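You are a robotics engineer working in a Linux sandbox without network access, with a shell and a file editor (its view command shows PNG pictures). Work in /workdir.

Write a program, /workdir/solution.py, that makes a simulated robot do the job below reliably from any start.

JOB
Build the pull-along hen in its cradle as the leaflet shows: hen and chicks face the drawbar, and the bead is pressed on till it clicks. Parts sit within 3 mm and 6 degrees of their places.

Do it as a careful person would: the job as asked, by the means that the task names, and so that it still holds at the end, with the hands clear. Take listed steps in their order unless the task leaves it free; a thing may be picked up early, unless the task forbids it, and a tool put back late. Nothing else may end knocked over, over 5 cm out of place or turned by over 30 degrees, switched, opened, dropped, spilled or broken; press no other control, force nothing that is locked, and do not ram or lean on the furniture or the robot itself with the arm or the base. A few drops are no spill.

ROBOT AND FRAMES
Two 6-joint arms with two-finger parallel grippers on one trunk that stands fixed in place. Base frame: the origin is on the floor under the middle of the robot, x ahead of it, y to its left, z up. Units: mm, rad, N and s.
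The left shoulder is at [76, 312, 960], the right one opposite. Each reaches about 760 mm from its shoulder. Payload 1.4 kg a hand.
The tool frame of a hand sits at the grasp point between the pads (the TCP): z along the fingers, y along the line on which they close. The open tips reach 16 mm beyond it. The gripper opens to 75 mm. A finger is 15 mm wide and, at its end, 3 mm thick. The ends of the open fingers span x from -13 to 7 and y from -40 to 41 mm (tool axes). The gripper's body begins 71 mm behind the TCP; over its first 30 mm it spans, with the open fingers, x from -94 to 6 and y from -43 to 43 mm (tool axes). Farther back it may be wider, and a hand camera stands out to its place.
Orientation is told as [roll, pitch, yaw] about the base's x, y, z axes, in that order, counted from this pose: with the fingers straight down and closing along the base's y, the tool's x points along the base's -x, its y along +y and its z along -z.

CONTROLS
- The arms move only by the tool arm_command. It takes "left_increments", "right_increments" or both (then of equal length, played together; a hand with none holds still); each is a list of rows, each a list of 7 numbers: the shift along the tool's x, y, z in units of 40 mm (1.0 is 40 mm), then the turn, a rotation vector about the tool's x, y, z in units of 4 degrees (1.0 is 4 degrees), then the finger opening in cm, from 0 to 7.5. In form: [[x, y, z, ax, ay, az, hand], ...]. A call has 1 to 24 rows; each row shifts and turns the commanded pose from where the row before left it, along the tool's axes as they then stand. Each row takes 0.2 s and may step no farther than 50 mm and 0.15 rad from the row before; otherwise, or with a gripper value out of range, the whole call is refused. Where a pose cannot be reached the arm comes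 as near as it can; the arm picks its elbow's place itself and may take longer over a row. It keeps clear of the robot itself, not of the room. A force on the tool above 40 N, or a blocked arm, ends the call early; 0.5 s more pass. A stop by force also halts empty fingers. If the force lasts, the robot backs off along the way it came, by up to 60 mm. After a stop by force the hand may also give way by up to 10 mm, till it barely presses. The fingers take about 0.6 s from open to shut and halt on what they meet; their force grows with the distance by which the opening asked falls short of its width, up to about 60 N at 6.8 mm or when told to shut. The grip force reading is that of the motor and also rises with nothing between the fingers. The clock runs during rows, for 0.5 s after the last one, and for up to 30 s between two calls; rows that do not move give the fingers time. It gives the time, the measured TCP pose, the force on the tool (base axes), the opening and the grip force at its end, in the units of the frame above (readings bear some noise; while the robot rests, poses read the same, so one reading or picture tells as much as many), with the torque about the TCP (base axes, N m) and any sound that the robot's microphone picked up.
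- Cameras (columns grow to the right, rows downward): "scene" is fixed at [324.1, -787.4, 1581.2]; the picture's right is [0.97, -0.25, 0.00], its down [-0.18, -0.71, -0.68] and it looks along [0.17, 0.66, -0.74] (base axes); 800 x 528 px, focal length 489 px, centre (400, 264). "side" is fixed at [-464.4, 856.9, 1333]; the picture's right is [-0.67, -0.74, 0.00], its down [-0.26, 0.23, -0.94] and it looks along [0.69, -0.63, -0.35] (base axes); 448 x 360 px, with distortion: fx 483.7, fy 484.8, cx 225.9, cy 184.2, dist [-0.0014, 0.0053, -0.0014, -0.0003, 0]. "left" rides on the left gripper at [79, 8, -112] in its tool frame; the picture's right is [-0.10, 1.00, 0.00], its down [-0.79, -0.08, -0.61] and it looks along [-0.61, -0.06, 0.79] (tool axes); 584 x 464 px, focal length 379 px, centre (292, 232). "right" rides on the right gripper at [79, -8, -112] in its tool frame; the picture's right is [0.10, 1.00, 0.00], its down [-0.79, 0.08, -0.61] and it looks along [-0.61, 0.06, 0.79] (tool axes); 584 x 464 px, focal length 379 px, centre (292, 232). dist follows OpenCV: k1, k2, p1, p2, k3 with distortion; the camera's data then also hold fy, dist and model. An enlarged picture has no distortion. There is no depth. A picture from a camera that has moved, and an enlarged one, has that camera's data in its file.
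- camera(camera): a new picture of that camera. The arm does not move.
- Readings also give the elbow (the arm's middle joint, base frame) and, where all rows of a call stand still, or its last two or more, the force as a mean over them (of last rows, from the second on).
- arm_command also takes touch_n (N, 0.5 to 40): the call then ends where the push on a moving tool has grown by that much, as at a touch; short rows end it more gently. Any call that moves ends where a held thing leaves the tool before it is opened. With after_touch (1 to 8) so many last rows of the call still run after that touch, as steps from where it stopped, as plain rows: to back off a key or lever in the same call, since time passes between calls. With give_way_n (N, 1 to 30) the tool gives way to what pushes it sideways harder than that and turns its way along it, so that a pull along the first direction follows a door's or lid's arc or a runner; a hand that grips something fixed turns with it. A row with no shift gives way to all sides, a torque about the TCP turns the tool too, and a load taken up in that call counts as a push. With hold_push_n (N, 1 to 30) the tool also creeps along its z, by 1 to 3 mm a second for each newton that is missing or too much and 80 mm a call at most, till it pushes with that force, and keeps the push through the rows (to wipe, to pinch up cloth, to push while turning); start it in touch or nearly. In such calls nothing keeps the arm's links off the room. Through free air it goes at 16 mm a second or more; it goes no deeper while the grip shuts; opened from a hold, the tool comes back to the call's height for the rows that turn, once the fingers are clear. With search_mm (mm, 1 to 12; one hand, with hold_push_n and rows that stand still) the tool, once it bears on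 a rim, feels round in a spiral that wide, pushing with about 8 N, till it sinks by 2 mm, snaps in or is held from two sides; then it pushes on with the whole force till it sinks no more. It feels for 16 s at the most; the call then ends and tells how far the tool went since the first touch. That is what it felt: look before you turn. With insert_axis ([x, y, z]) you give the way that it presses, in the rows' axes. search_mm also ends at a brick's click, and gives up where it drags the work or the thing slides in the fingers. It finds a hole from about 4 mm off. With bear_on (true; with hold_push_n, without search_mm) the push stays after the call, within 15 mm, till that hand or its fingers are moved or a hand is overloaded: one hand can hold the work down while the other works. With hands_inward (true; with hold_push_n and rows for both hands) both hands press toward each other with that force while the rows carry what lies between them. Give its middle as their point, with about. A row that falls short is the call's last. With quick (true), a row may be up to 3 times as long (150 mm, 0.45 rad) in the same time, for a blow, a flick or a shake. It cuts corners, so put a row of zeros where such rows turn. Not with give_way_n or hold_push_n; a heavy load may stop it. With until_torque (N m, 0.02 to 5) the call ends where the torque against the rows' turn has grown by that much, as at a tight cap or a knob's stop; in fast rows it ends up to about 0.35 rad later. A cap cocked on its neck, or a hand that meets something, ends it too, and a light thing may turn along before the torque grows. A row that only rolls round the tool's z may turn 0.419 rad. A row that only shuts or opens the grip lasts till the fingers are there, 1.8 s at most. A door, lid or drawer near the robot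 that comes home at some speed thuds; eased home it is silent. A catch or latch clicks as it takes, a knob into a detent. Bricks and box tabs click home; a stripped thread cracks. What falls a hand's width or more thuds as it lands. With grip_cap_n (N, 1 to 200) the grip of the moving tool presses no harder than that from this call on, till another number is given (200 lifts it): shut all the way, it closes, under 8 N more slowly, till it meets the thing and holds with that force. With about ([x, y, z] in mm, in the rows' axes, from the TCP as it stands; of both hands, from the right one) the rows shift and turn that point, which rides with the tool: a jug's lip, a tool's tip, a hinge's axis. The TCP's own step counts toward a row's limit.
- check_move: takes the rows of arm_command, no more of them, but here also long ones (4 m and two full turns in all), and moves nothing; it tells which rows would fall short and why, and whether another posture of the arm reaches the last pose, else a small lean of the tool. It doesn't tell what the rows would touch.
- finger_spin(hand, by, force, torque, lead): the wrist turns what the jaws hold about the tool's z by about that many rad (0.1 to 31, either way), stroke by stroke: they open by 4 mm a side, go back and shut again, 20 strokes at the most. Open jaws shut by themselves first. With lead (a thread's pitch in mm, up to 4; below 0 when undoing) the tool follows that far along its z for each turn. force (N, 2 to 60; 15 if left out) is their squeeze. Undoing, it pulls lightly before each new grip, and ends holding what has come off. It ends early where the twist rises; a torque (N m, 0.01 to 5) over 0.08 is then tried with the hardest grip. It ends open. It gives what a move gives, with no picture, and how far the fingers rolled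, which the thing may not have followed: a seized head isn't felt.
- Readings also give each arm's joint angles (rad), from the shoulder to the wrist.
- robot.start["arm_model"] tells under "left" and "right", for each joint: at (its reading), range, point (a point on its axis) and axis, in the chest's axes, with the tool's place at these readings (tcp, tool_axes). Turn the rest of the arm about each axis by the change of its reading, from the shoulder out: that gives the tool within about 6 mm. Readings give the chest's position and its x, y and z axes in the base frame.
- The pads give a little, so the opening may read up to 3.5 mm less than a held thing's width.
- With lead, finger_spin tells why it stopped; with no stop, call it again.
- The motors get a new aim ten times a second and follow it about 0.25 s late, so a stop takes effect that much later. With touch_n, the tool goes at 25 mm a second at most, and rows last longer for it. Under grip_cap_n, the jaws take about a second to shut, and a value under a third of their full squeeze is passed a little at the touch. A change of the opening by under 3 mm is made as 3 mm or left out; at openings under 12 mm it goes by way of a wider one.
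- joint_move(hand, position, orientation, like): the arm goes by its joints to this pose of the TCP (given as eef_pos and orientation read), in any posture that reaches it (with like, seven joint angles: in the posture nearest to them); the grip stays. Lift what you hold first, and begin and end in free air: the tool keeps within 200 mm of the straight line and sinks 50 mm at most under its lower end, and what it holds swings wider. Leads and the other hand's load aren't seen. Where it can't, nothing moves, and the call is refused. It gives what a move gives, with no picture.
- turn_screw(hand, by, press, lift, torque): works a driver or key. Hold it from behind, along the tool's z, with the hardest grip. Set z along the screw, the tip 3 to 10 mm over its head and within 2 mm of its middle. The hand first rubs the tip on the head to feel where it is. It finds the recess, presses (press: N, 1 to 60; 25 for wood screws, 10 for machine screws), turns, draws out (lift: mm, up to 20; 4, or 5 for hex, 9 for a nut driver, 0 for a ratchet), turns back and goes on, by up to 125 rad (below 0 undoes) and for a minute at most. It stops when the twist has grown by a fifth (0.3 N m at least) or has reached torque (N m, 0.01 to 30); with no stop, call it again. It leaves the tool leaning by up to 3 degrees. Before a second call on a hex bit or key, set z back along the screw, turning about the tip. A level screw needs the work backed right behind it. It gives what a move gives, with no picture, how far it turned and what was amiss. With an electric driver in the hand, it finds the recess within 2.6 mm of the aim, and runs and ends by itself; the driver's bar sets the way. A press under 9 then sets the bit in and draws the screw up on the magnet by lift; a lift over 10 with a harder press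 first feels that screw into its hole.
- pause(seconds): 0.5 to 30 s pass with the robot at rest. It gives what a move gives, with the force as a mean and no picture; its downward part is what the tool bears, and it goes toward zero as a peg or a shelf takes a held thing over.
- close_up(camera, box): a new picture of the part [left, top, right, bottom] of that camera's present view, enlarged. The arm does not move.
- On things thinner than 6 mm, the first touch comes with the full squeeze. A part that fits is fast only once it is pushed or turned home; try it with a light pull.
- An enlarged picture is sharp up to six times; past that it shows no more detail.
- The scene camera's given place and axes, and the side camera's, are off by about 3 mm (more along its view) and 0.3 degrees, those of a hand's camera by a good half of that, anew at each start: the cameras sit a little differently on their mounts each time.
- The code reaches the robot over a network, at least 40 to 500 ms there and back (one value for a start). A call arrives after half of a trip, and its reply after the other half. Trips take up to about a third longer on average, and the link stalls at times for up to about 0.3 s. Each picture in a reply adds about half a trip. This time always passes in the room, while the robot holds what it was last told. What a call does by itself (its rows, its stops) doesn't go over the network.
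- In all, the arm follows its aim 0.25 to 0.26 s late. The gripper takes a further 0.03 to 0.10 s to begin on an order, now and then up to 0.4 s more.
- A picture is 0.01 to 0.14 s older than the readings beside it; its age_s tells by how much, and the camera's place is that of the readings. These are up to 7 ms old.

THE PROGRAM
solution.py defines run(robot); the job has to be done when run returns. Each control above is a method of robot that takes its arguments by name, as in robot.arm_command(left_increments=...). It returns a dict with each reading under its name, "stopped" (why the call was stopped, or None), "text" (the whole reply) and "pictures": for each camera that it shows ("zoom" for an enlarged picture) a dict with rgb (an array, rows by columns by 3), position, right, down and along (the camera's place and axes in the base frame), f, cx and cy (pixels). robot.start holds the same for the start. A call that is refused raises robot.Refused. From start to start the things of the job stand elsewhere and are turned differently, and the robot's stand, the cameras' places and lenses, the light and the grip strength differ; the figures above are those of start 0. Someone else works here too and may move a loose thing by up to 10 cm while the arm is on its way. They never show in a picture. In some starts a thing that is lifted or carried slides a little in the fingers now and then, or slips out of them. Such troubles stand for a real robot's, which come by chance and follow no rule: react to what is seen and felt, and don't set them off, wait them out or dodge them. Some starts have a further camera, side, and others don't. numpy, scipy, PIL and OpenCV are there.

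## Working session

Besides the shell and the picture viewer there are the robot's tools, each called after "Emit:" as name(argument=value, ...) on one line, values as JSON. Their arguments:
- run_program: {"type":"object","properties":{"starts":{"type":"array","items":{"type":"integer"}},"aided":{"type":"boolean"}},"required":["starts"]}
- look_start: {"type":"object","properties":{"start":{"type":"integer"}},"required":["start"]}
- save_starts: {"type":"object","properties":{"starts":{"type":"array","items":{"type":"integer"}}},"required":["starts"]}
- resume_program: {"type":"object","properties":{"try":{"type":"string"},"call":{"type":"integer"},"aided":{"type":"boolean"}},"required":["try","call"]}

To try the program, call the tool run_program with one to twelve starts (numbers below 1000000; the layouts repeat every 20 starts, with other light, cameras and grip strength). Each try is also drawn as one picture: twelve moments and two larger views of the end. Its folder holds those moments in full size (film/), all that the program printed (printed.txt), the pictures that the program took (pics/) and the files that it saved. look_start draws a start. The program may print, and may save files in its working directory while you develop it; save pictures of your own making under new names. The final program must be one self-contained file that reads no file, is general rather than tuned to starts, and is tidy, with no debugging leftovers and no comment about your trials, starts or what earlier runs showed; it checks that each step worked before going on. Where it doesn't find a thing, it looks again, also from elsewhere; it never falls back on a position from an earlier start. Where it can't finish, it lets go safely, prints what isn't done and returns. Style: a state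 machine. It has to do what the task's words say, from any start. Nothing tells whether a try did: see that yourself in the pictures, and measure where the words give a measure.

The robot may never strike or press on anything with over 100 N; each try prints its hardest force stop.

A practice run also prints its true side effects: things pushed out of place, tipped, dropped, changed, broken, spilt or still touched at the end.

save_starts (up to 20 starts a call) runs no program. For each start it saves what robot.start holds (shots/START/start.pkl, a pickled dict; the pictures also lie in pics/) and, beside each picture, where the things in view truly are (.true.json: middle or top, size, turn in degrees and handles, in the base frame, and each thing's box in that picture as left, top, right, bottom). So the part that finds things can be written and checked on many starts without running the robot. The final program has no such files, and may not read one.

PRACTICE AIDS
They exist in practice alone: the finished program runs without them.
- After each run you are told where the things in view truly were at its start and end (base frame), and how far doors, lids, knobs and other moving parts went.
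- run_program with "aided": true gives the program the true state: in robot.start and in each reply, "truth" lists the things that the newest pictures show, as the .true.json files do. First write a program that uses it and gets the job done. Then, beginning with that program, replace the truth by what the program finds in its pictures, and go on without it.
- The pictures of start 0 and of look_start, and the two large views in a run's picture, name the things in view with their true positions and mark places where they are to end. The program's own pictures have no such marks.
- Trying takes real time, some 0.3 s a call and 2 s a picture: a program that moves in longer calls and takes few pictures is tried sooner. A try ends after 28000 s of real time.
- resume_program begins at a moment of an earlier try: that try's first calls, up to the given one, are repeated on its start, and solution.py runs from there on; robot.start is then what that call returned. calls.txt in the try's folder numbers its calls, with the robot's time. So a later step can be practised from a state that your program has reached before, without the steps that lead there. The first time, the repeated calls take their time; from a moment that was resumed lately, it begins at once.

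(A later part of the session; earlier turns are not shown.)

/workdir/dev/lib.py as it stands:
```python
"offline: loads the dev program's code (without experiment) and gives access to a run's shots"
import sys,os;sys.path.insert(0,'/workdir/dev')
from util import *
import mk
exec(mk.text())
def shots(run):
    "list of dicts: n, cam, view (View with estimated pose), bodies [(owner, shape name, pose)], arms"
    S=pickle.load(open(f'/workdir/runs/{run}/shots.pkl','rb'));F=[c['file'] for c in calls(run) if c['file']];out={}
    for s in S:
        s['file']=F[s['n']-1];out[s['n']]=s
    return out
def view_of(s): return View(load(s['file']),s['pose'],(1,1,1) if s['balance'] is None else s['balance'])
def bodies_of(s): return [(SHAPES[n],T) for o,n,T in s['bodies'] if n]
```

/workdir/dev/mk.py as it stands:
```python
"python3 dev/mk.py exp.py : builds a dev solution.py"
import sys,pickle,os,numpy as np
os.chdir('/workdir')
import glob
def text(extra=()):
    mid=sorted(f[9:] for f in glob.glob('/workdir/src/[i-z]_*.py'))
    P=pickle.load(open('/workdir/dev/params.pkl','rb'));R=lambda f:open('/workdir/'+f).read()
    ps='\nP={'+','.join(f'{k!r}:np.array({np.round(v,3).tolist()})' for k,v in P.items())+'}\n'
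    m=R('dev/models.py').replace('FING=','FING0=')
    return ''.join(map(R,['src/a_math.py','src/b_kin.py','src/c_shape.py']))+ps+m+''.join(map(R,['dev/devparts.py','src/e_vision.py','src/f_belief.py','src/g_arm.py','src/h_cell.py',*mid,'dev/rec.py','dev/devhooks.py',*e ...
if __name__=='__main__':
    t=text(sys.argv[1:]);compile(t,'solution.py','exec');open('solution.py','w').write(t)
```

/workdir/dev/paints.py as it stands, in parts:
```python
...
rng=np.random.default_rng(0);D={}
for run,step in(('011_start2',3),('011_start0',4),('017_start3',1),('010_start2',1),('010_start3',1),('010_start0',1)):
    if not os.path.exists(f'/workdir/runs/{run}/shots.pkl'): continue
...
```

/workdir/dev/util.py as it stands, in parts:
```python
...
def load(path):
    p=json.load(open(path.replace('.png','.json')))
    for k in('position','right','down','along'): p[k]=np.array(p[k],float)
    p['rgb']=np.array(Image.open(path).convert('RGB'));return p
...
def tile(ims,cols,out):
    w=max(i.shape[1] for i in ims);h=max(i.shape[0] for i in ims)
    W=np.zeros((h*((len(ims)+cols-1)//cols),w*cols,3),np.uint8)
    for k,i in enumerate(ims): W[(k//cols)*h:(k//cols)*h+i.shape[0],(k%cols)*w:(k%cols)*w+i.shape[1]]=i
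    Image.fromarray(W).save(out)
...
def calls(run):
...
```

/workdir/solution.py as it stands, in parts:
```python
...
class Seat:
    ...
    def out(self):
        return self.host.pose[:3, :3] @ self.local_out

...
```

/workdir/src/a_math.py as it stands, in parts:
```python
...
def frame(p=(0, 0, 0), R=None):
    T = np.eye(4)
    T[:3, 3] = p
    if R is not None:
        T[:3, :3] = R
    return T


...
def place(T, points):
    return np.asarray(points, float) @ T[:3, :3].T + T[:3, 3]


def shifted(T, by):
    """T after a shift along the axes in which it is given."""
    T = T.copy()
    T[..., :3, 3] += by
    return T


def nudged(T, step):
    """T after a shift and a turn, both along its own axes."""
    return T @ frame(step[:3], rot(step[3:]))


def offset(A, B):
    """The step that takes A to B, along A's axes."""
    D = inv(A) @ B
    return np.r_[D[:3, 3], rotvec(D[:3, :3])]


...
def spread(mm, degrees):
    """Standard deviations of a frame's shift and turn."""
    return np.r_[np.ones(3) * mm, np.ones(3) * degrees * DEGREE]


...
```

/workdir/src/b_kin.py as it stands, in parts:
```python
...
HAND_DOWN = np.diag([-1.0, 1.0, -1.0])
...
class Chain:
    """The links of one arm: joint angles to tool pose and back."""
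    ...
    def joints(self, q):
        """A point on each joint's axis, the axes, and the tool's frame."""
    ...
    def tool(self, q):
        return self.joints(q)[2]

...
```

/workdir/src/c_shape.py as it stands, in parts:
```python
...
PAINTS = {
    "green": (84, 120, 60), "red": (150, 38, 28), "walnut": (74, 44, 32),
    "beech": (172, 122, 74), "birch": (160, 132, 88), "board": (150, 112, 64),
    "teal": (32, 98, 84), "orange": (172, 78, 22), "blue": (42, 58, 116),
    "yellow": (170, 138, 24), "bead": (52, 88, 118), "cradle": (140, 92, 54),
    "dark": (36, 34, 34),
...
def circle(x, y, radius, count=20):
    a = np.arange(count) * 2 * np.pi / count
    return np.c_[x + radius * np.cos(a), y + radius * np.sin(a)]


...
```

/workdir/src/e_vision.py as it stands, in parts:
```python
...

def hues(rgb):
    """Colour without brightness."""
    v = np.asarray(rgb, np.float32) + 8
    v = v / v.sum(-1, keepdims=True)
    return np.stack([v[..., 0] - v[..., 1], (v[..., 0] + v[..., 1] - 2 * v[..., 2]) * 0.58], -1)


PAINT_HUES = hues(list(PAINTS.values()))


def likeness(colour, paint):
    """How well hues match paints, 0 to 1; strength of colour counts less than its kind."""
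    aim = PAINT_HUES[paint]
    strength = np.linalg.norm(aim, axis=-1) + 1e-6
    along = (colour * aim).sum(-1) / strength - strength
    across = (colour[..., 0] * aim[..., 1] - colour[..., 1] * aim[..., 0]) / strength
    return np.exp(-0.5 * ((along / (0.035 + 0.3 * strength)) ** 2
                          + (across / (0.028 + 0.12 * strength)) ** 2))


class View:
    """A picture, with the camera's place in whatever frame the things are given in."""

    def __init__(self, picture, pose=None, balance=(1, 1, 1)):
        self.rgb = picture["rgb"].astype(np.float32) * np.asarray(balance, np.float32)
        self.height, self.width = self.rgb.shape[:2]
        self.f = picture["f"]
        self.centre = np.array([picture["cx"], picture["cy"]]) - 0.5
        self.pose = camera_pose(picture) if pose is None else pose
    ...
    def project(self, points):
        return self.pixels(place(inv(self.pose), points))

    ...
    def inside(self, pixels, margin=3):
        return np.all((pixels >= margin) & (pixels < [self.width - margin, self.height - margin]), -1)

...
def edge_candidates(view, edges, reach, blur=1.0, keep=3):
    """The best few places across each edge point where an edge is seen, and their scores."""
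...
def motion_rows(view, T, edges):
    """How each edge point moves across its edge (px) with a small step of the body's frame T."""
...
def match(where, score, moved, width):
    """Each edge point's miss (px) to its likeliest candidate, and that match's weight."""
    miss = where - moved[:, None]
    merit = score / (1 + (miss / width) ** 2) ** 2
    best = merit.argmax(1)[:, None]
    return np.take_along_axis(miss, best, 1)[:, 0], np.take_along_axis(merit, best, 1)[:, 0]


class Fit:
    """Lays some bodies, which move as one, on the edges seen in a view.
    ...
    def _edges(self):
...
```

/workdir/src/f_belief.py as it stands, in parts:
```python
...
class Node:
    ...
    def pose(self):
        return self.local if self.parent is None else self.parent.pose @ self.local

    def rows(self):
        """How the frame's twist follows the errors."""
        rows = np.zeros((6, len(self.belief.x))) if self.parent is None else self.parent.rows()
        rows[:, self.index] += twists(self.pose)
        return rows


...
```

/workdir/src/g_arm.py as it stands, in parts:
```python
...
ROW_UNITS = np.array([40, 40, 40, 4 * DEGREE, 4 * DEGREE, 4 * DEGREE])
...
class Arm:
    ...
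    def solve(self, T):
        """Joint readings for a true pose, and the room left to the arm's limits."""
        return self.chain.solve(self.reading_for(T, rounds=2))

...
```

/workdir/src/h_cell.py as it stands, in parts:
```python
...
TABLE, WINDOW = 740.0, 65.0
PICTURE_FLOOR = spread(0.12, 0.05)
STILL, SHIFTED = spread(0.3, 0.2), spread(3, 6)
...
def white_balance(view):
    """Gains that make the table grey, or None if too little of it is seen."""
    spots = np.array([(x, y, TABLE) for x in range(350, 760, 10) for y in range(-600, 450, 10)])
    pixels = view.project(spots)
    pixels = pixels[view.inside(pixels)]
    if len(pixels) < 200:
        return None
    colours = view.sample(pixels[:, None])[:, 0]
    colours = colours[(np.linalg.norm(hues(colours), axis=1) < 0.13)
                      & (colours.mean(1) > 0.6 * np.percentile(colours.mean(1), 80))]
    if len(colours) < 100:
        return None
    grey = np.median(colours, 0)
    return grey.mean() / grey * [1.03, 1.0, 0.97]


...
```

View /tmp/a.png

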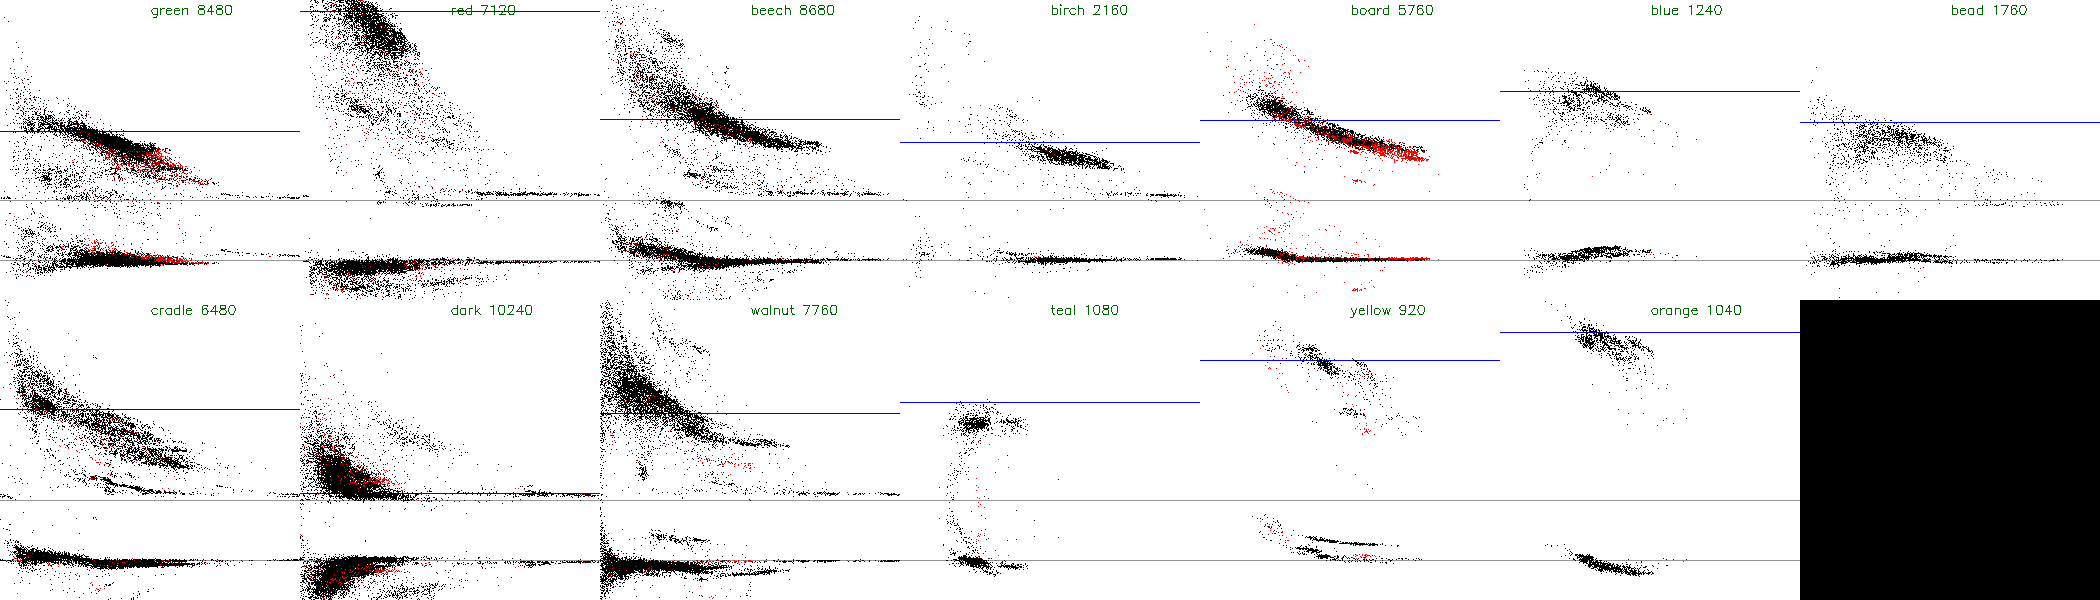

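```bash
cd /workdir/dev && cat > stiff.py <<'E'
from lib import *
ch={h:Chain(h,[60,300*(1 if h=='left' else -1),960]) for h in('left','right')}
def readpose(r,h): return frame(r[h+'_eef_pos'],Rotation.from_euler('xyz',r[h+'_orientation']).as_matrix()@HAND_DOWN)
def series(run,h):
    log=pickle.load(open(f'/workdir/runs/{run}/calls.pkl','rb'));C=readpose(log[0][2],h);C[:3,:3]=HAND_DOWN;out=[];ql=None
    for n,kw,r,tag,_ in log[1:]:
        if n!='arm_command' or h+'_increments' not in kw: continue
        if r['stopped'] or 'hold_push_n' in kw or 'out of reach' in r['text']: break
        for row in kw[h+'_increments']: C=nudged(C,np.array(row[:6])*ROW_UNITS)
        T=readpose(r,h);q=ch[h].solve(T)[0];p,ax,_=ch[h].joints(q);J=np.vstack([np.cross(ax,T[:3,3]-p).T/1000,ax.T])
        W=np.r_[r[h+'_ft_force'],r[h+'_moment']]
        out.append(dict(q=q,C=C.copy(),T=T,tau=J.T@W,W=W,J=J,tag=tag,qj=np.array(r[h+'_joint angles'])))
    return out
if __name__=='__main__':
  for run,h in(('011_start2','left'),('011_start2','right'),('011_start0','left'),('012_start3','right'),('012_start3','left')):
    S=series(run,h)
    if len(S)<20: continue
    q=np.array([s['q'] for s in S]);tau=np.array([s['tau'] for s in S])
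    from scipy.optimize import least_squares
    C0=readpose(pickle.load(open(f'/workdir/runs/{run}/calls.pkl','rb'))[0][2],h)
    def res(x,full=False):
        qc=np.array([ch[h].solve(shifted(s['C'],x))[0] for s in S]);e=qc-q;R=[];info=[]
        for j in range(6):
            A=np.c_[tau[:,j],np.ones(len(q))];c=np.linalg.lstsq(A,e[:,j],rcond=None)[0];R.append(e[:,j]-A@c);info.append((-1/c[0],np.degrees(c[1]),np.degrees(R[-1].std()),np.degrees(e[:,j].std()),*np.percentile(tau[:,j],[10,90])))
        return np.array(info) if full else np.concatenate(R)*100
    x=least_squares(res,np.zeros(3),diff_step=None,x_scale=1.).x
    print(run,h,len(S),'start offset',x,'\n kp, offset deg, residual deg, raw deg, tau10, tau90\n',res(x,True).T)
E
python3 stiff.py
```

```text
011_start2 left 181 start offset [ 0.77  1.14 -1.78] 
 kp, offset deg, residual deg, raw deg, tau10, tau90
 [[-2428.65  1434.81 -3641.1  13832.23  -587.1    459.12]
 [    0.15     0.05    -0.35     0.03    -0.18     0.14]
 [    0.12     0.32     0.73     1.09     0.29     0.32]
 [    0.12     0.32     0.73     1.09     0.29     0.32]
 [   -0.45    -0.82    -1.25    -0.98    -0.18    -0.12]
 [    0.43     1.16     1.74     1.35     0.21     0.11]]
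011_start2 right 348 start offset [0.21 0.51 1.13] 
 kp, offset deg, residual deg, raw deg, tau10, tau90
 [[ 786.64  747.86 2162.75  194.61   53.76   47.03]
 [   0.13   -0.6     0.28    0.5    -0.48    0.27]
 [   0.16    0.4     0.51    0.89    0.54    0.42]
 [   0.17    0.41    0.51    0.92    0.6     0.44]
 [  -0.59   -1.14   -1.4    -1.01   -0.3    -0.11]
 [   0.66    0.99    1.54    1.15    0.22    0.13]]
011_start0 left 385 start offset [-0.25 -2.87 -4.82] 
 kp, offset deg, residual deg, raw deg, tau10, tau90
 [[ 2314.95   500.31  1196.23 -4023.2  -7015.18   142.9 ]
 [    0.41    -0.24     0.12    -0.23    -0.21     0.17]
 [    0.16     0.44     0.71     0.68     0.4      0.34]
 [    0.16     0.45     0.71     0.68     0.4      0.35]
 [   -0.73    -0.94    -1.39    -1.03    -0.37    -0.2 ]
 [    0.61     1.25     1.69     1.24     0.43     0.18]]
012_start3 left 210 start offset [  1.07  -1.37 -12.7 ] 
 kp, offset deg, residual deg, raw deg, tau10, tau90
 [[-2138.39  4228.86 11239.19  -985.55   431.45    69.64]
 [    0.2      0.79     0.73    -1.87    -0.37     0.33]
 [    0.11     0.21     0.46     0.4      0.19     0.26]
 [    0.11     0.22     0.46     0.4      0.19     0.27]
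 [   -0.36    -0.88    -1.63    -1.36    -0.13    -0.07]
 [    0.42     0.94     1.46     1.09     0.12     0.05]]
```

```bash
cd /workdir/dev && cat > play.py <<'E'
from stiff import *
from scipy.optimize import least_squares,minimize
def series2(run,h):
    log=pickle.load(open(f'/workdir/runs/{run}/calls.pkl','rb'));C=readpose(log[0][2],h);C[:3,:3]=HAND_DOWN;Cs=[];ends=[];Ts=[]
    for n,kw,r,tag,_ in log[1:]:
        if n!='arm_command' or h+'_increments' not in kw: continue
        if r['stopped'] or 'hold_push_n' in kw or 'out of reach' in r['text']: break
        for row in kw[h+'_increments']: C=nudged(C,np.array(row[:6])*ROW_UNITS);Cs.append(C)
        ends.append(len(Cs)-1);Ts.append(readpose(r,h))
    return np.array(Cs),np.array(ends),np.array(Ts)
def grav(c,q):
    p,ax,T=c.joints(q);pts=[p[2],p[3],p[4],place(T,[-44,0,-90])]
    return np.array([[np.cross(m-p[j],-Z)@ax[j]/1000*(k>=min(j-1,3)) for k,m in enumerate(pts)]+[1] for j in range(6)])
def playop(qc,b):
    y=qc[0].copy();out=np.empty_like(qc)
    for i,x in enumerate(qc): y=np.clip(y,x-b,x+b);out[i]=y
    return out
if __name__=='__main__':
  for run,h in(('011_start2','left'),('011_start2','right'),('011_start0','left'),('012_start3','left')):
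    Cs,ends,Ts=series2(run,h);c=ch[h];q=c.solve(Ts)[0];G=np.array([grav(c,x) for x in q])
    def res(x,full=False):
        qc=c.solve(shifted(Cs,x[:3]))[0];e=playop(qc,np.radians(np.abs(x[3:])))[ends]-q;R=[];co=[]
        for j in range(6):
            A=G[:,j];w=np.ones(len(A))
            for _ in range(3): k=np.linalg.solve((A.T*w)@A+1e-4*np.eye(5),(A.T*w)@e[:,j]);r=e[:,j]-A@k;w=1/(1+(r/.003)**2)
            R.append(r);co.append(np.degrees(k))
        R=np.array(R).T
        if full: return R,np.array(co)
        return np.log1p((R/.003)**2).sum()
    x=minimize(res,np.r_[0,0,0,.1,.3,.1,.3,.3,.3],method='Powell',options=dict(maxiter=4,xtol=.02)).x;R,co=res(x,True)
    print(run,h,len(q),x,'\n med abs resid deg',np.degrees(np.median(np.abs(R),0)),'p90',np.degrees(np.percentile(np.abs(R),90,0)))
    dR=np.diff(R,axis=0);small=np.abs(np.diff(q,axis=0)).max(1)<.1;err=np.array([np.linalg.norm(c.tool(a+d)[:3,3]-c.tool(a)[:3,3]) for a,d in zip(q[1:],dR)])
    x0=x.copy();x0[3:]=0;R0=res(x0,True)[0];err0=np.array([np.linalg.norm(c.tool(a+d)[:3,3]-c.tool(a)[:3,3]) for a,d in zip(q[1:],np.diff(R0,axis=0))])
    print(' step error small moves: with',np.percentile(err[small],[50,75,90]),'without',np.percentile(err0[small],[50,75,90]),'big',np.percentile(err[~small],[50,90]),np.percentile(err0[~small],[50,90]));print(co.round(2).tolist())
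E
time python3 play.py
```

```text
011_start2 left 181 [-0.2   0.75 -2.13 -0.02  0.17 -0.03  0.19  0.17  0.18] 
 med abs resid deg [0.07 0.1  0.14 0.23 0.15 0.1 ] p90 [0.21 0.36 0.61 0.64 0.43 0.29]
 step error small moves: with [0.98 1.46 2.31] without [1.05 1.84 3.06] big [2.25 4.86] [2.64 4.97]
[[0.0, 0.0, 0.0, 0.0, 0.24], [-4.43, 0.77, -9.04, 9.98, -0.47], [0.0, 0.55, 3.97, -4.85, 0.39], [0.0, 0.0, -11.57, 5.1, -0.21], [0.0, 0.0, 0.0, -3.59, -0.15], [0.0, 0.0, 0.0, -0.0, 0.23]]
011_start2 right 348 [0.86 0.29 3.21 0.06 0.2  0.21 0.22 0.14 0.2 ] 
 med abs resid deg [0.07 0.19 0.26 0.4  0.14 0.12] p90 [0.21 0.52 0.92 1.1  0.32 0.55]
 step error small moves: with [1.34 2.33 3.35] without [1.29 2.2  3.54] big [3.27 9.11] [4.24 7.38]
[[0.0, 0.0, 0.0, 0.0, 0.08], [2.33, 20.52, -34.01, 10.82, 0.52], [0.0, -30.44, 51.9, -20.95, -0.73], [0.0, 0.0, -57.81, 31.36, 0.78], [0.0, 0.0, 0.0, -4.22, -0.42], [0.0, 0.0, 0.0, -0.0, 0.29]]
011_start0 left 385 [ 0.21 -1.41 -6.05  0.06  0.3   0.12  0.28  0.29 -0.34] 
 med abs resid deg [0.06 0.14 0.27 0.26 0.13 0.15] p90 [0.19 0.39 0.8  0.72 0.4  0.42]
 step error small moves: with [1.36 2.25 3.46] without [1.6  2.5  3.84] big [3.26 6.89] [4.06 7.87]
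[[0.0, 0.0, 0.0, 0.0, 0.29], [1.2, 24.46, -53.83, 24.88, 1.69], [0.0, -16.71, 36.8, -14.44, -1.15], [0.0, 0.0, -32.25, 16.71, -0.65], [0.0, 0.0, 0.0, -3.56, -0.35], [0.0, 0.0, 0.0, 0.0, 0.1]]
012_start3 left 210 [-1.19 -1.89 24.6  -0.05 -0.12  0.11  0.27  0.26  0.  ] 
 med abs resid deg [0.07 0.08 0.22 0.19 0.07 0.18] p90 [0.16 0.3  0.72 0.56 0.25 0.32]
 step error small moves: with [1.   1.61 2.32] without [1.05 1.78 2.88] big [1.97 1.97] [2.31 2.31]
[[0.0, 0.0, 0.0, 0.0, 0.36], [10.88, 0.96, -2.01, -2.55, -2.44], [0.0, 15.42, 14.36, 13.48, -15.22], [0.0, 0.0, -38.96, -133.82, 19.98], [0.0, 0.0, 0.0, -7.36, -0.37], [0.0, 0.0, 0.0, 0.0, 0.46]]
real	0m5.994s
user	0m6.125s
sys	0m0.072s
```

```bash
cd /workdir/dev && cat > bench.py <<'E'
"vision benchmark on saved shots: support when present, repeatability, support when absent"
from lib import *
import multiprocessing as mp
SETS=[('017_start3',range(1,42,2)),('016_start3',range(1,12,3)),('011_start2',list(range(1,100,4))+list(range(210,300,2))),('011_start0',range(1,100,5))]+[(r,range(1,999,int(s))) for r,s in(a.split(':') for a in sys.argv[1:])]
def one(arg):
    run,n=arg;S=shots(run)
    if n not in S: return []
    s=S[n];v=view_of(s);B=bodies_of(s);names=[k for o,k,T in s['bodies'] if k];out=[];rng=np.random.default_rng(n)
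    if s['balance'] is not None and abs(np.mean(s['balance'])-1)<.02 and 'TABLE_GREY' in globals():
        g=white_balance(View(load(s['file'].replace(s['file'].split('/')[-1],f"000_{s['cam']}.png")) if os.path.exists(s['file'].replace(s['file'].split('/')[-1],f"000_{s['cam']}.png")) else load(f"/workdir/shots/{run[-1]}/pics/000_{s['cam']}.png")))
        if g is not None: v.rgb*=g.mean()
    cand=[i for i,k in enumerate(names) if k not in('cradle','palm','fingerB','tray1','tray2','fingerA')]
    cand=[i for i in cand if v.inside(v.project(place(B[i][1],B[i][0].middle))[None],40)[0] or names[i]=='chassis']
    cand=sorted(cand,key=lambda i:np.linalg.norm(v.project(place(B[i][1],B[i][0].middle))-v.centre))[:3]
    for i in cand:
        def fit(T,sd): b=list(B);b[i]=(B[i][0],T);return Fit(v,b,[i],T,np.diag(sd**2))
        sd=spread(1.5,2 if names[i]!='chassis' else .3);f=fit(B[i][1],sd)
        if f.expected<15: continue
        f=fit(f.pose,sd/2);e=f._edges();rows=motion_rows(v,f.pose,e);errs=[]
        for k in range(3):
            g=fit(nudged(f.pose,sd*rng.normal(size=6)),sd);d=rows@offset(f.pose,g.pose)*e['depth']/v.f;errs.append(np.sqrt(np.mean(d**2)) if len(d) else 0)
        a=rng.uniform(0,6.3);g=fit(shifted(f.pose,v.pose[:3,:3]@[np.cos(a),np.sin(a),0]*(2.2*B[i][0].radius if B[i][0].radius<40 else 45)),spread(3,6))
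        out.append((run,n,names[i],f.support,max(errs),g.support if g.expected>=15 else np.nan))
    return out
if __name__=='__main__':
    t=time.time();R=sum(mp.Pool(2).map(one,[(r,n) for r,ns in SETS for n in ns],4),[]);pickle.dump(R,open('/tmp/bench.pkl','wb'))
    for k in sorted({r[2] for r in R}):
        a=np.array([r[3:] for r in R if r[2]==k]);print(f'{k:8} n {len(a):3} support p10/50 {np.percentile(a[:,0],[10,50])} <.65: {np.mean(a[:,0]<.65):.2f} | worst-of-3 err p50/90 {np.percentile(a[:,1],[50,90])} | absent p50/90/max',np.nanpercentile(a[:,2],[50,90,100]))
    print('time',time.time()-t)
E
python3 bench.py 2>&1 | grep -v Warn
```

```text
  return _nanquantile_unchecked(
bar      n  31 support p10/50 [0.87 0.97] <.65: 0.06 | worst-of-3 err p50/90 [0.24 0.43] | absent p50/90/max [0.06 0.31 0.49]
bead     n  17 support p10/50 [0.35 0.64] <.65: 0.53 | worst-of-3 err p50/90 [0.78 2.51] | absent p50/90/max [0. 0. 0.]
blue     n  15 support p10/50 [0.7 0.8] <.65: 0.00 | worst-of-3 err p50/90 [0.47 0.75] | absent p50/90/max [0. 0. 0.]
chassis  n  67 support p10/50 [0.7  0.98] <.65: 0.07 | worst-of-3 err p50/90 [0.09 0.96] | absent p50/90/max [0.29 0.76 1.  ]
chick    n   1 support p10/50 [0.9 0.9] <.65: 0.00 | worst-of-3 err p50/90 [0.1 0.1] | absent p50/90/max [0.16 0.16 0.16]
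hen      n   8 support p10/50 [0.87 0.9 ] <.65: 0.00 | worst-of-3 err p50/90 [0.09 0.3 ] | absent p50/90/max [0.21 0.25 0.28]
orange   n   6 support p10/50 [0.99 1.  ] <.65: 0.00 | worst-of-3 err p50/90 [0.13 0.27] | absent p50/90/max [0. 0. 0.]
pin      n  20 support p10/50 [0.51 0.85] <.65: 0.25 | worst-of-3 err p50/90 [0.36 0.87] | absent p50/90/max [0.12 0.25 0.34]
teal     n   1 support p10/50 [0.65 0.65] <.65: 0.00 | worst-of-3 err p50/90 [0.81 0.81] | absent p50/90/max [nan nan nan]
wheel    n  40 support p10/50 [0.78 0.97] <.65: 0.05 | worst-of-3 err p50/90 [0.14 1.15] | absent p50/90/max [0.01 0.12 0.37]
wing     n   9 support p10/50 [0.46 0.96] <.65: 0.22 | worst-of-3 err p50/90 [0.69 1.4 ] | absent p50/90/max [0.28 0.32 0.34]
time 27.798430681228638
```

```bash
cd /workdir && python3 - <<'E'
t=open('src/e_vision.py').read()
a=t.index('def hues');b=t.index('class View')
t=t[:a]+'''def hues(rgb):
    """Two numbers for a colour's kind and strength, and its brightness. Bright paint looks paler."""
    r, g, b = np.moveaxis(np.asarray(rgb, np.float32), -1, 0)
    light = (r + g + b) / 3
    scale = (1 + light / 110) / (3 * light + 24)
    return np.stack([(r - g) * scale, (r + g - 2 * b) * 0.58 * scale, light], -1)


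PAINT_HUES = hues(list(PAINTS.values()))


def likeness(colour, paint):
    """How well hues match paints, 0 to 1. Glare weakens a colour, and shade says little of it."""
    u, v, light = np.moveaxis(colour, -1, 0)
    aim_u, aim_v, aim_light = np.moveaxis(PAINT_HUES[paint], -1, 0)
    strength, noise = np.hypot(aim_u, aim_v), 0.025 + 2.4 / (light + 5)
    along = (u * aim_u + v * aim_v) / strength - strength
    across = (u * aim_v - v * aim_u) / strength
    misfit = ((along / (noise + np.where(along < 0, 0.25, 0.35) * strength)) ** 2
              + (across / (0.8 * noise + 0.09 * strength)) ** 2
              + (np.maximum(light - aim_light - 55, 0) / 22) ** 2)
    return (1 + misfit / 6) ** -4


'''+t[b:]
open('src/e_vision.py','w').write(t)
t=open('src/h_cell.py').read()
t=t.replace("colours[(np.linalg.norm(hues(colours), axis=1) < 0.13)","colours[(np.linalg.norm(hues(colours)[:, :2], axis=1) < 0.28)").replace("return grey.mean() / grey * [1.03, 1.0, 0.97]","return TABLE_GREY / grey").replace("PICTURE_FLOOR =","TABLE_GREY = np.array([165.0, 161.0, 156.0])\nPICTURE_FLOOR =")
open('src/h_cell.py','w').write(t)
E
cd dev; python3 - <<'E'
from lib import *
for st in range(0,20,2):
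    S=pickle.load(open(f'/workdir/shots/{st}/start.pkl','rb'));print(st,{k:(None if (g:=white_balance(View(p))) is None else (TABLE_GREY/g).round().astype(int).tolist()) for k,p in S['pictures'].items()})
E
python3 bench.py 2>&1 | grep -v -i -E 'Warn|return'
```

```text
0 {'scene': [190, 164, 143], 'right': [191, 175, 160], 'left': [190, 181, 165], 'side': [194, 184, 167]}
2 {'scene': [152, 139, 129], 'right': [170, 160, 150], 'left': [178, 173, 167], 'side': [175, 166, 157]}
4 {'scene': [167, 163, 148], 'right': [184, 182, 166], 'left': [206, 204, 192], 'side': [187, 180, 161]}
6 {'scene': [125, 122, 113], 'right': [181, 170, 154], 'left': [193, 176, 158], 'side': [184, 174, 159]}
8 {'scene': [184, 164, 143], 'right': [152, 142, 127], 'left': [183, 167, 150], 'side': [195, 181, 159]}
10 {'scene': [166, 156, 142], 'right': [185, 168, 149], 'left': [180, 181, 171], 'side': [161, 155, 141]}
12 {'scene': [163, 151, 137], 'right': [154, 144, 131], 'left': [184, 165, 147], 'side': [179, 166, 152]}
14 {'scene': [175, 161, 145], 'right': [160, 150, 138], 'left': [200, 192, 176], 'side': [178, 160, 143]}
16 {'scene': [202, 186, 170], 'right': [186, 175, 163], 'left': [213, 201, 186], 'side': [201, 185, 171]}
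18 {'scene': [178, 170, 155], 'right': [162, 147, 130], 'left': [162, 155, 143], 'side': [185, 174, 155]}
bar      n  31 support p10/50 [0.87 0.97] <.65: 0.06 | worst-of-3 err p50/90 [0.18 0.39] | absent p50/90/max [0.03 0.26 0.35]
bead     n  17 support p10/50 [0.24 0.46] <.65: 0.76 | worst-of-3 err p50/90 [0.9 2.9] | absent p50/90/max [0. 0. 0.]
blue     n  15 support p10/50 [0.65 0.76] <.65: 0.13 | worst-of-3 err p50/90 [0.61 0.88] | absent p50/90/max [0. 0. 0.]
chassis  n  67 support p10/50 [0.66 0.95] <.65: 0.10 | worst-of-3 err p50/90 [0.1  0.84] | absent p50/90/max [0.25 0.75 1.  ]
chick    n   1 support p10/50 [0.9 0.9] <.65: 0.00 | worst-of-3 err p50/90 [0.15 0.15] | absent p50/90/max [0. 0. 0.]
hen      n   8 support p10/50 [0.82 0.9 ] <.65: 0.00 | worst-of-3 err p50/90 [0.12 0.45] | absent p50/90/max [0.21 0.27 0.27]
orange   n   6 support p10/50 [0.99 1.  ] <.65: 0.00 | worst-of-3 err p50/90 [0.15 0.3 ] | absent p50/90/max [0. 0. 0.]
pin      n  20 support p10/50 [0.51 0.93] <.65: 0.20 | worst-of-3 err p50/90 [0.21 0.53] | absent p50/90/max [0.12 0.31 0.35]
teal     n   1 support p10/50 [0.65 0.65] <.65: 0.00 | worst-of-3 err p50/90 [0.97 0.97] | absent p50/90/max [nan nan nan]
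wheel    n  40 support p10/50 [0.59 0.92] <.65: 0.17 | worst-of-3 err p50/90 [0.14 1.34] | absent p50/90/max [0.   0.07 0.25]
wing     n   9 support p10/50 [0.73 0.94] <.65: 0.11 | worst-of-3 err p50/90 [0.36 1.45] | absent p50/90/max [0.3  0.48 0.5 ]
time 28.44378638267517
```

```bash
cd /workdir/dev && cat > worst.py <<'E'
from lib import *
R=pickle.load(open('/tmp/bench.pkl','rb'));key=sys.argv[1];kinds=sys.argv[2].split(',');ims=[];per=int(sys.argv[3])
for kind in kinds:
  L=sorted([r for r in R if r[2]==kind],key=lambda r:r[3] if key=='s' else -r[4])
  for run,n,k,sup,err,_ in L[:2*per:2]:
    s=shots(run)[n];v=view_of(s);B=bodies_of(s);names=[k for o,k,T in s['bodies'] if k];g=white_balance(View(load(f"/workdir/shots/{run[-1]}/pics/000_{s['cam']}.png")))
    if abs(np.mean(s['balance'])-1)<.02: v.rgb*=g.mean()
    best=None
    for i in[i for i,x in enumerate(names) if x==kind]:
        sd=spread(1.5,2 if kind!='chassis' else .3);f=Fit(v,B,[i],B[i][1],np.diag(sd**2))
        if f.expected<15: continue
        b=list(B);b[i]=(B[i][0],f.pose);f=Fit(v,b,[i],f.pose,np.diag(sd**2/4))
        if best is None or abs(f.support-sup)<abs(best.support-sup): best=f
    f=best;e=f._edges()
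    if not len(e['pixel']): continue
    w,sc=edge_candidates(v,e,3,1.);hit=match(w,sc,np.zeros(len(w)),2.)[1]>.12
    lo,hi=e['pixel'].min(0),e['pixel'].max(0);c=(lo+hi)/2;z=330/max((hi-lo).max()+30,60);M=np.array([[z,0,180-z*c[0]],[0,z,180-z*c[1]]])
    im=cv2.warpAffine((255*(np.clip(v.rgb,0,255)/255)**.75).astype(np.uint8),M,(360,360),flags=cv2.INTER_CUBIC)
    for p,h,o in zip(e['pixel'],hit,e['outline']): cv2.circle(im,tuple(np.round((M@[*p,1])*16).astype(int)),20 if o else 12,((0,255,0) if h else(255,0,255)) if o else((0,255,255) if h else (255,255,0)),-1,cv2.LINE_AA,4)
    cv2.putText(im,f'{run[:3]}{run[-1]} {n} s{f.support:.2f} e{err:.1f}',(3,13),0,.45,(255,255,255),1);ims.append(im)
tile(ims,5,'/tmp/a.png')
E
python3 worst.py s bead,wheel,pin,blue,chassis 2
```

```text
(no output)
```

View /tmp/a.png

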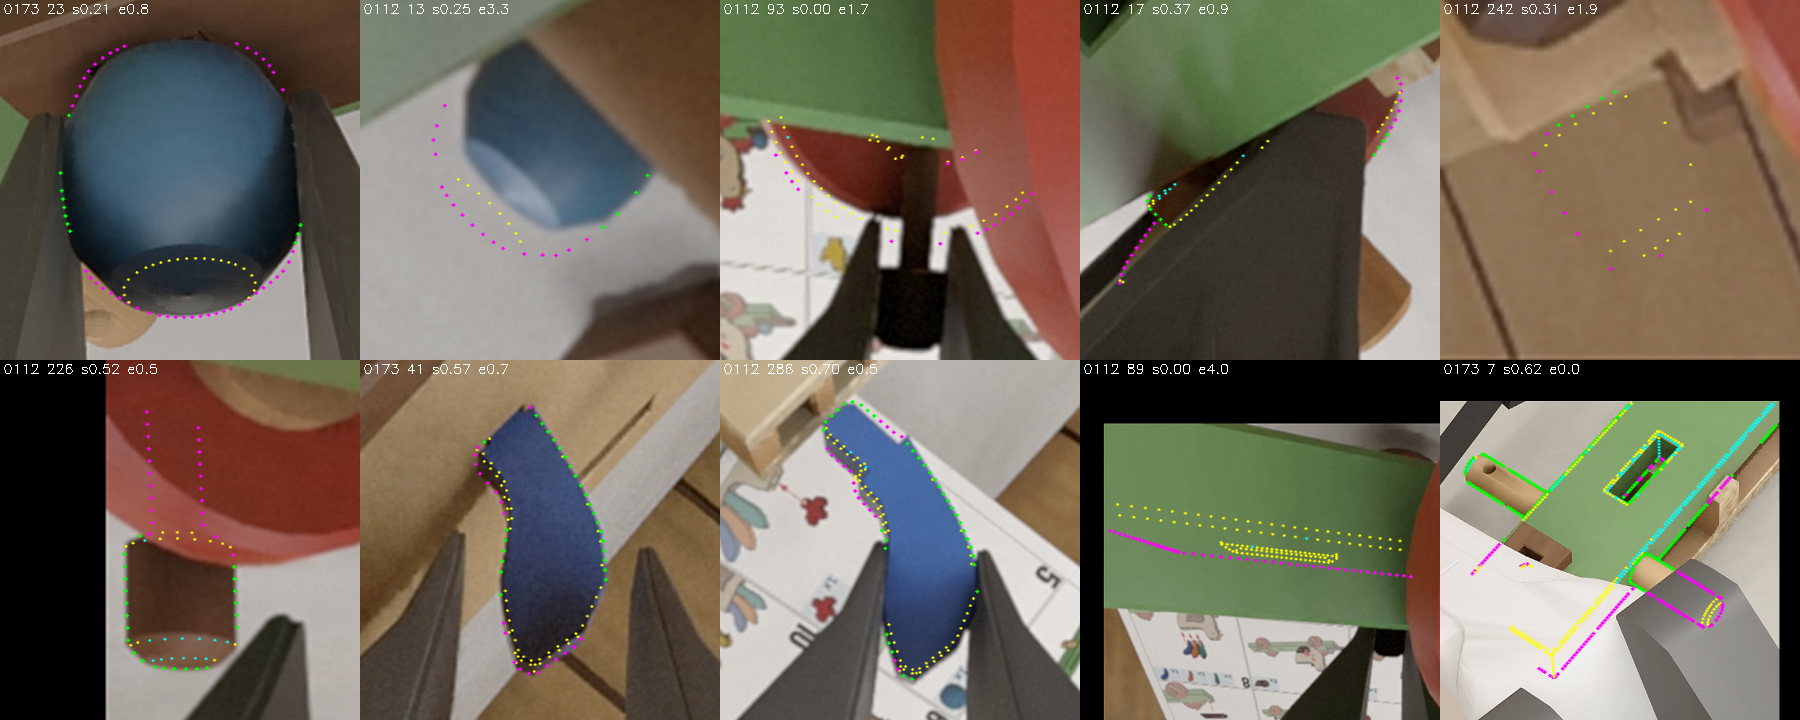

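```bash
cd /workdir && wc -l src/* dev/*.py && ls runs
```

```text
    93 src/a_math.py
    70 src/b_kin.py
   130 src/c_shape.py
   324 src/e_vision.py
    85 src/f_belief.py
   154 src/g_arm.py
   130 src/h_cell.py
   255 src/i_plan.py
   237 src/j_route.py
   166 src/k_travel.py
   251 src/m_job.py
    25 dev/base.py
    29 dev/bench.py
    19 dev/brief.py
    89 dev/devhooks.py
    12 dev/devparts.py
    23 dev/diag.py
   325 dev/e_vision_old.py
    34 dev/errfit.py
    51 dev/errfit2.py
    38 dev/exp1.py
    58 dev/exp2.py
    79 dev/exp3.py
    30 dev/exp4.py
    22 dev/exp5.py
    11 dev/exp6.py
    23 dev/exp7.py
    22 dev/fake.py
    29 dev/fric.py
    25 dev/handfit.py
   160 dev/k.py
    17 dev/kin0.py
    13 dev/lib.py
    12 dev/mk.py
    14 dev/mktrays.py
    63 dev/models.py
    19 dev/moves.py
    59 dev/opt.py
    12 dev/paints.py
    27 dev/params0.py
    31 dev/plantest.py
    34 dev/play.py
     7 dev/plot.py
    21 dev/rec.py
    27 dev/refit.py
    21 dev/replay_cal.py
    34 dev/shapefit.py
    89 dev/shapeopt.py
    10 dev/show.py
    23 dev/simple.py
    27 dev/stiff.py
    17 dev/t1.py
     6 dev/t2.py
    13 dev/t3.py
    51 dev/util.py
    20 dev/why.py
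    21 dev/worst.py
    24 dev/xlib.py
  3711 total
002_start0
003_start2
004_start2
005_start2
006_start11
006_start13
006_start15
006_start2
006_start5
006_start7
007_start2
008_start2
009_start2
009_start7
010_start7
011_start0
011_start2
012_start3
013_start3
014_start3
015_start3
016_start3
017_start3
```

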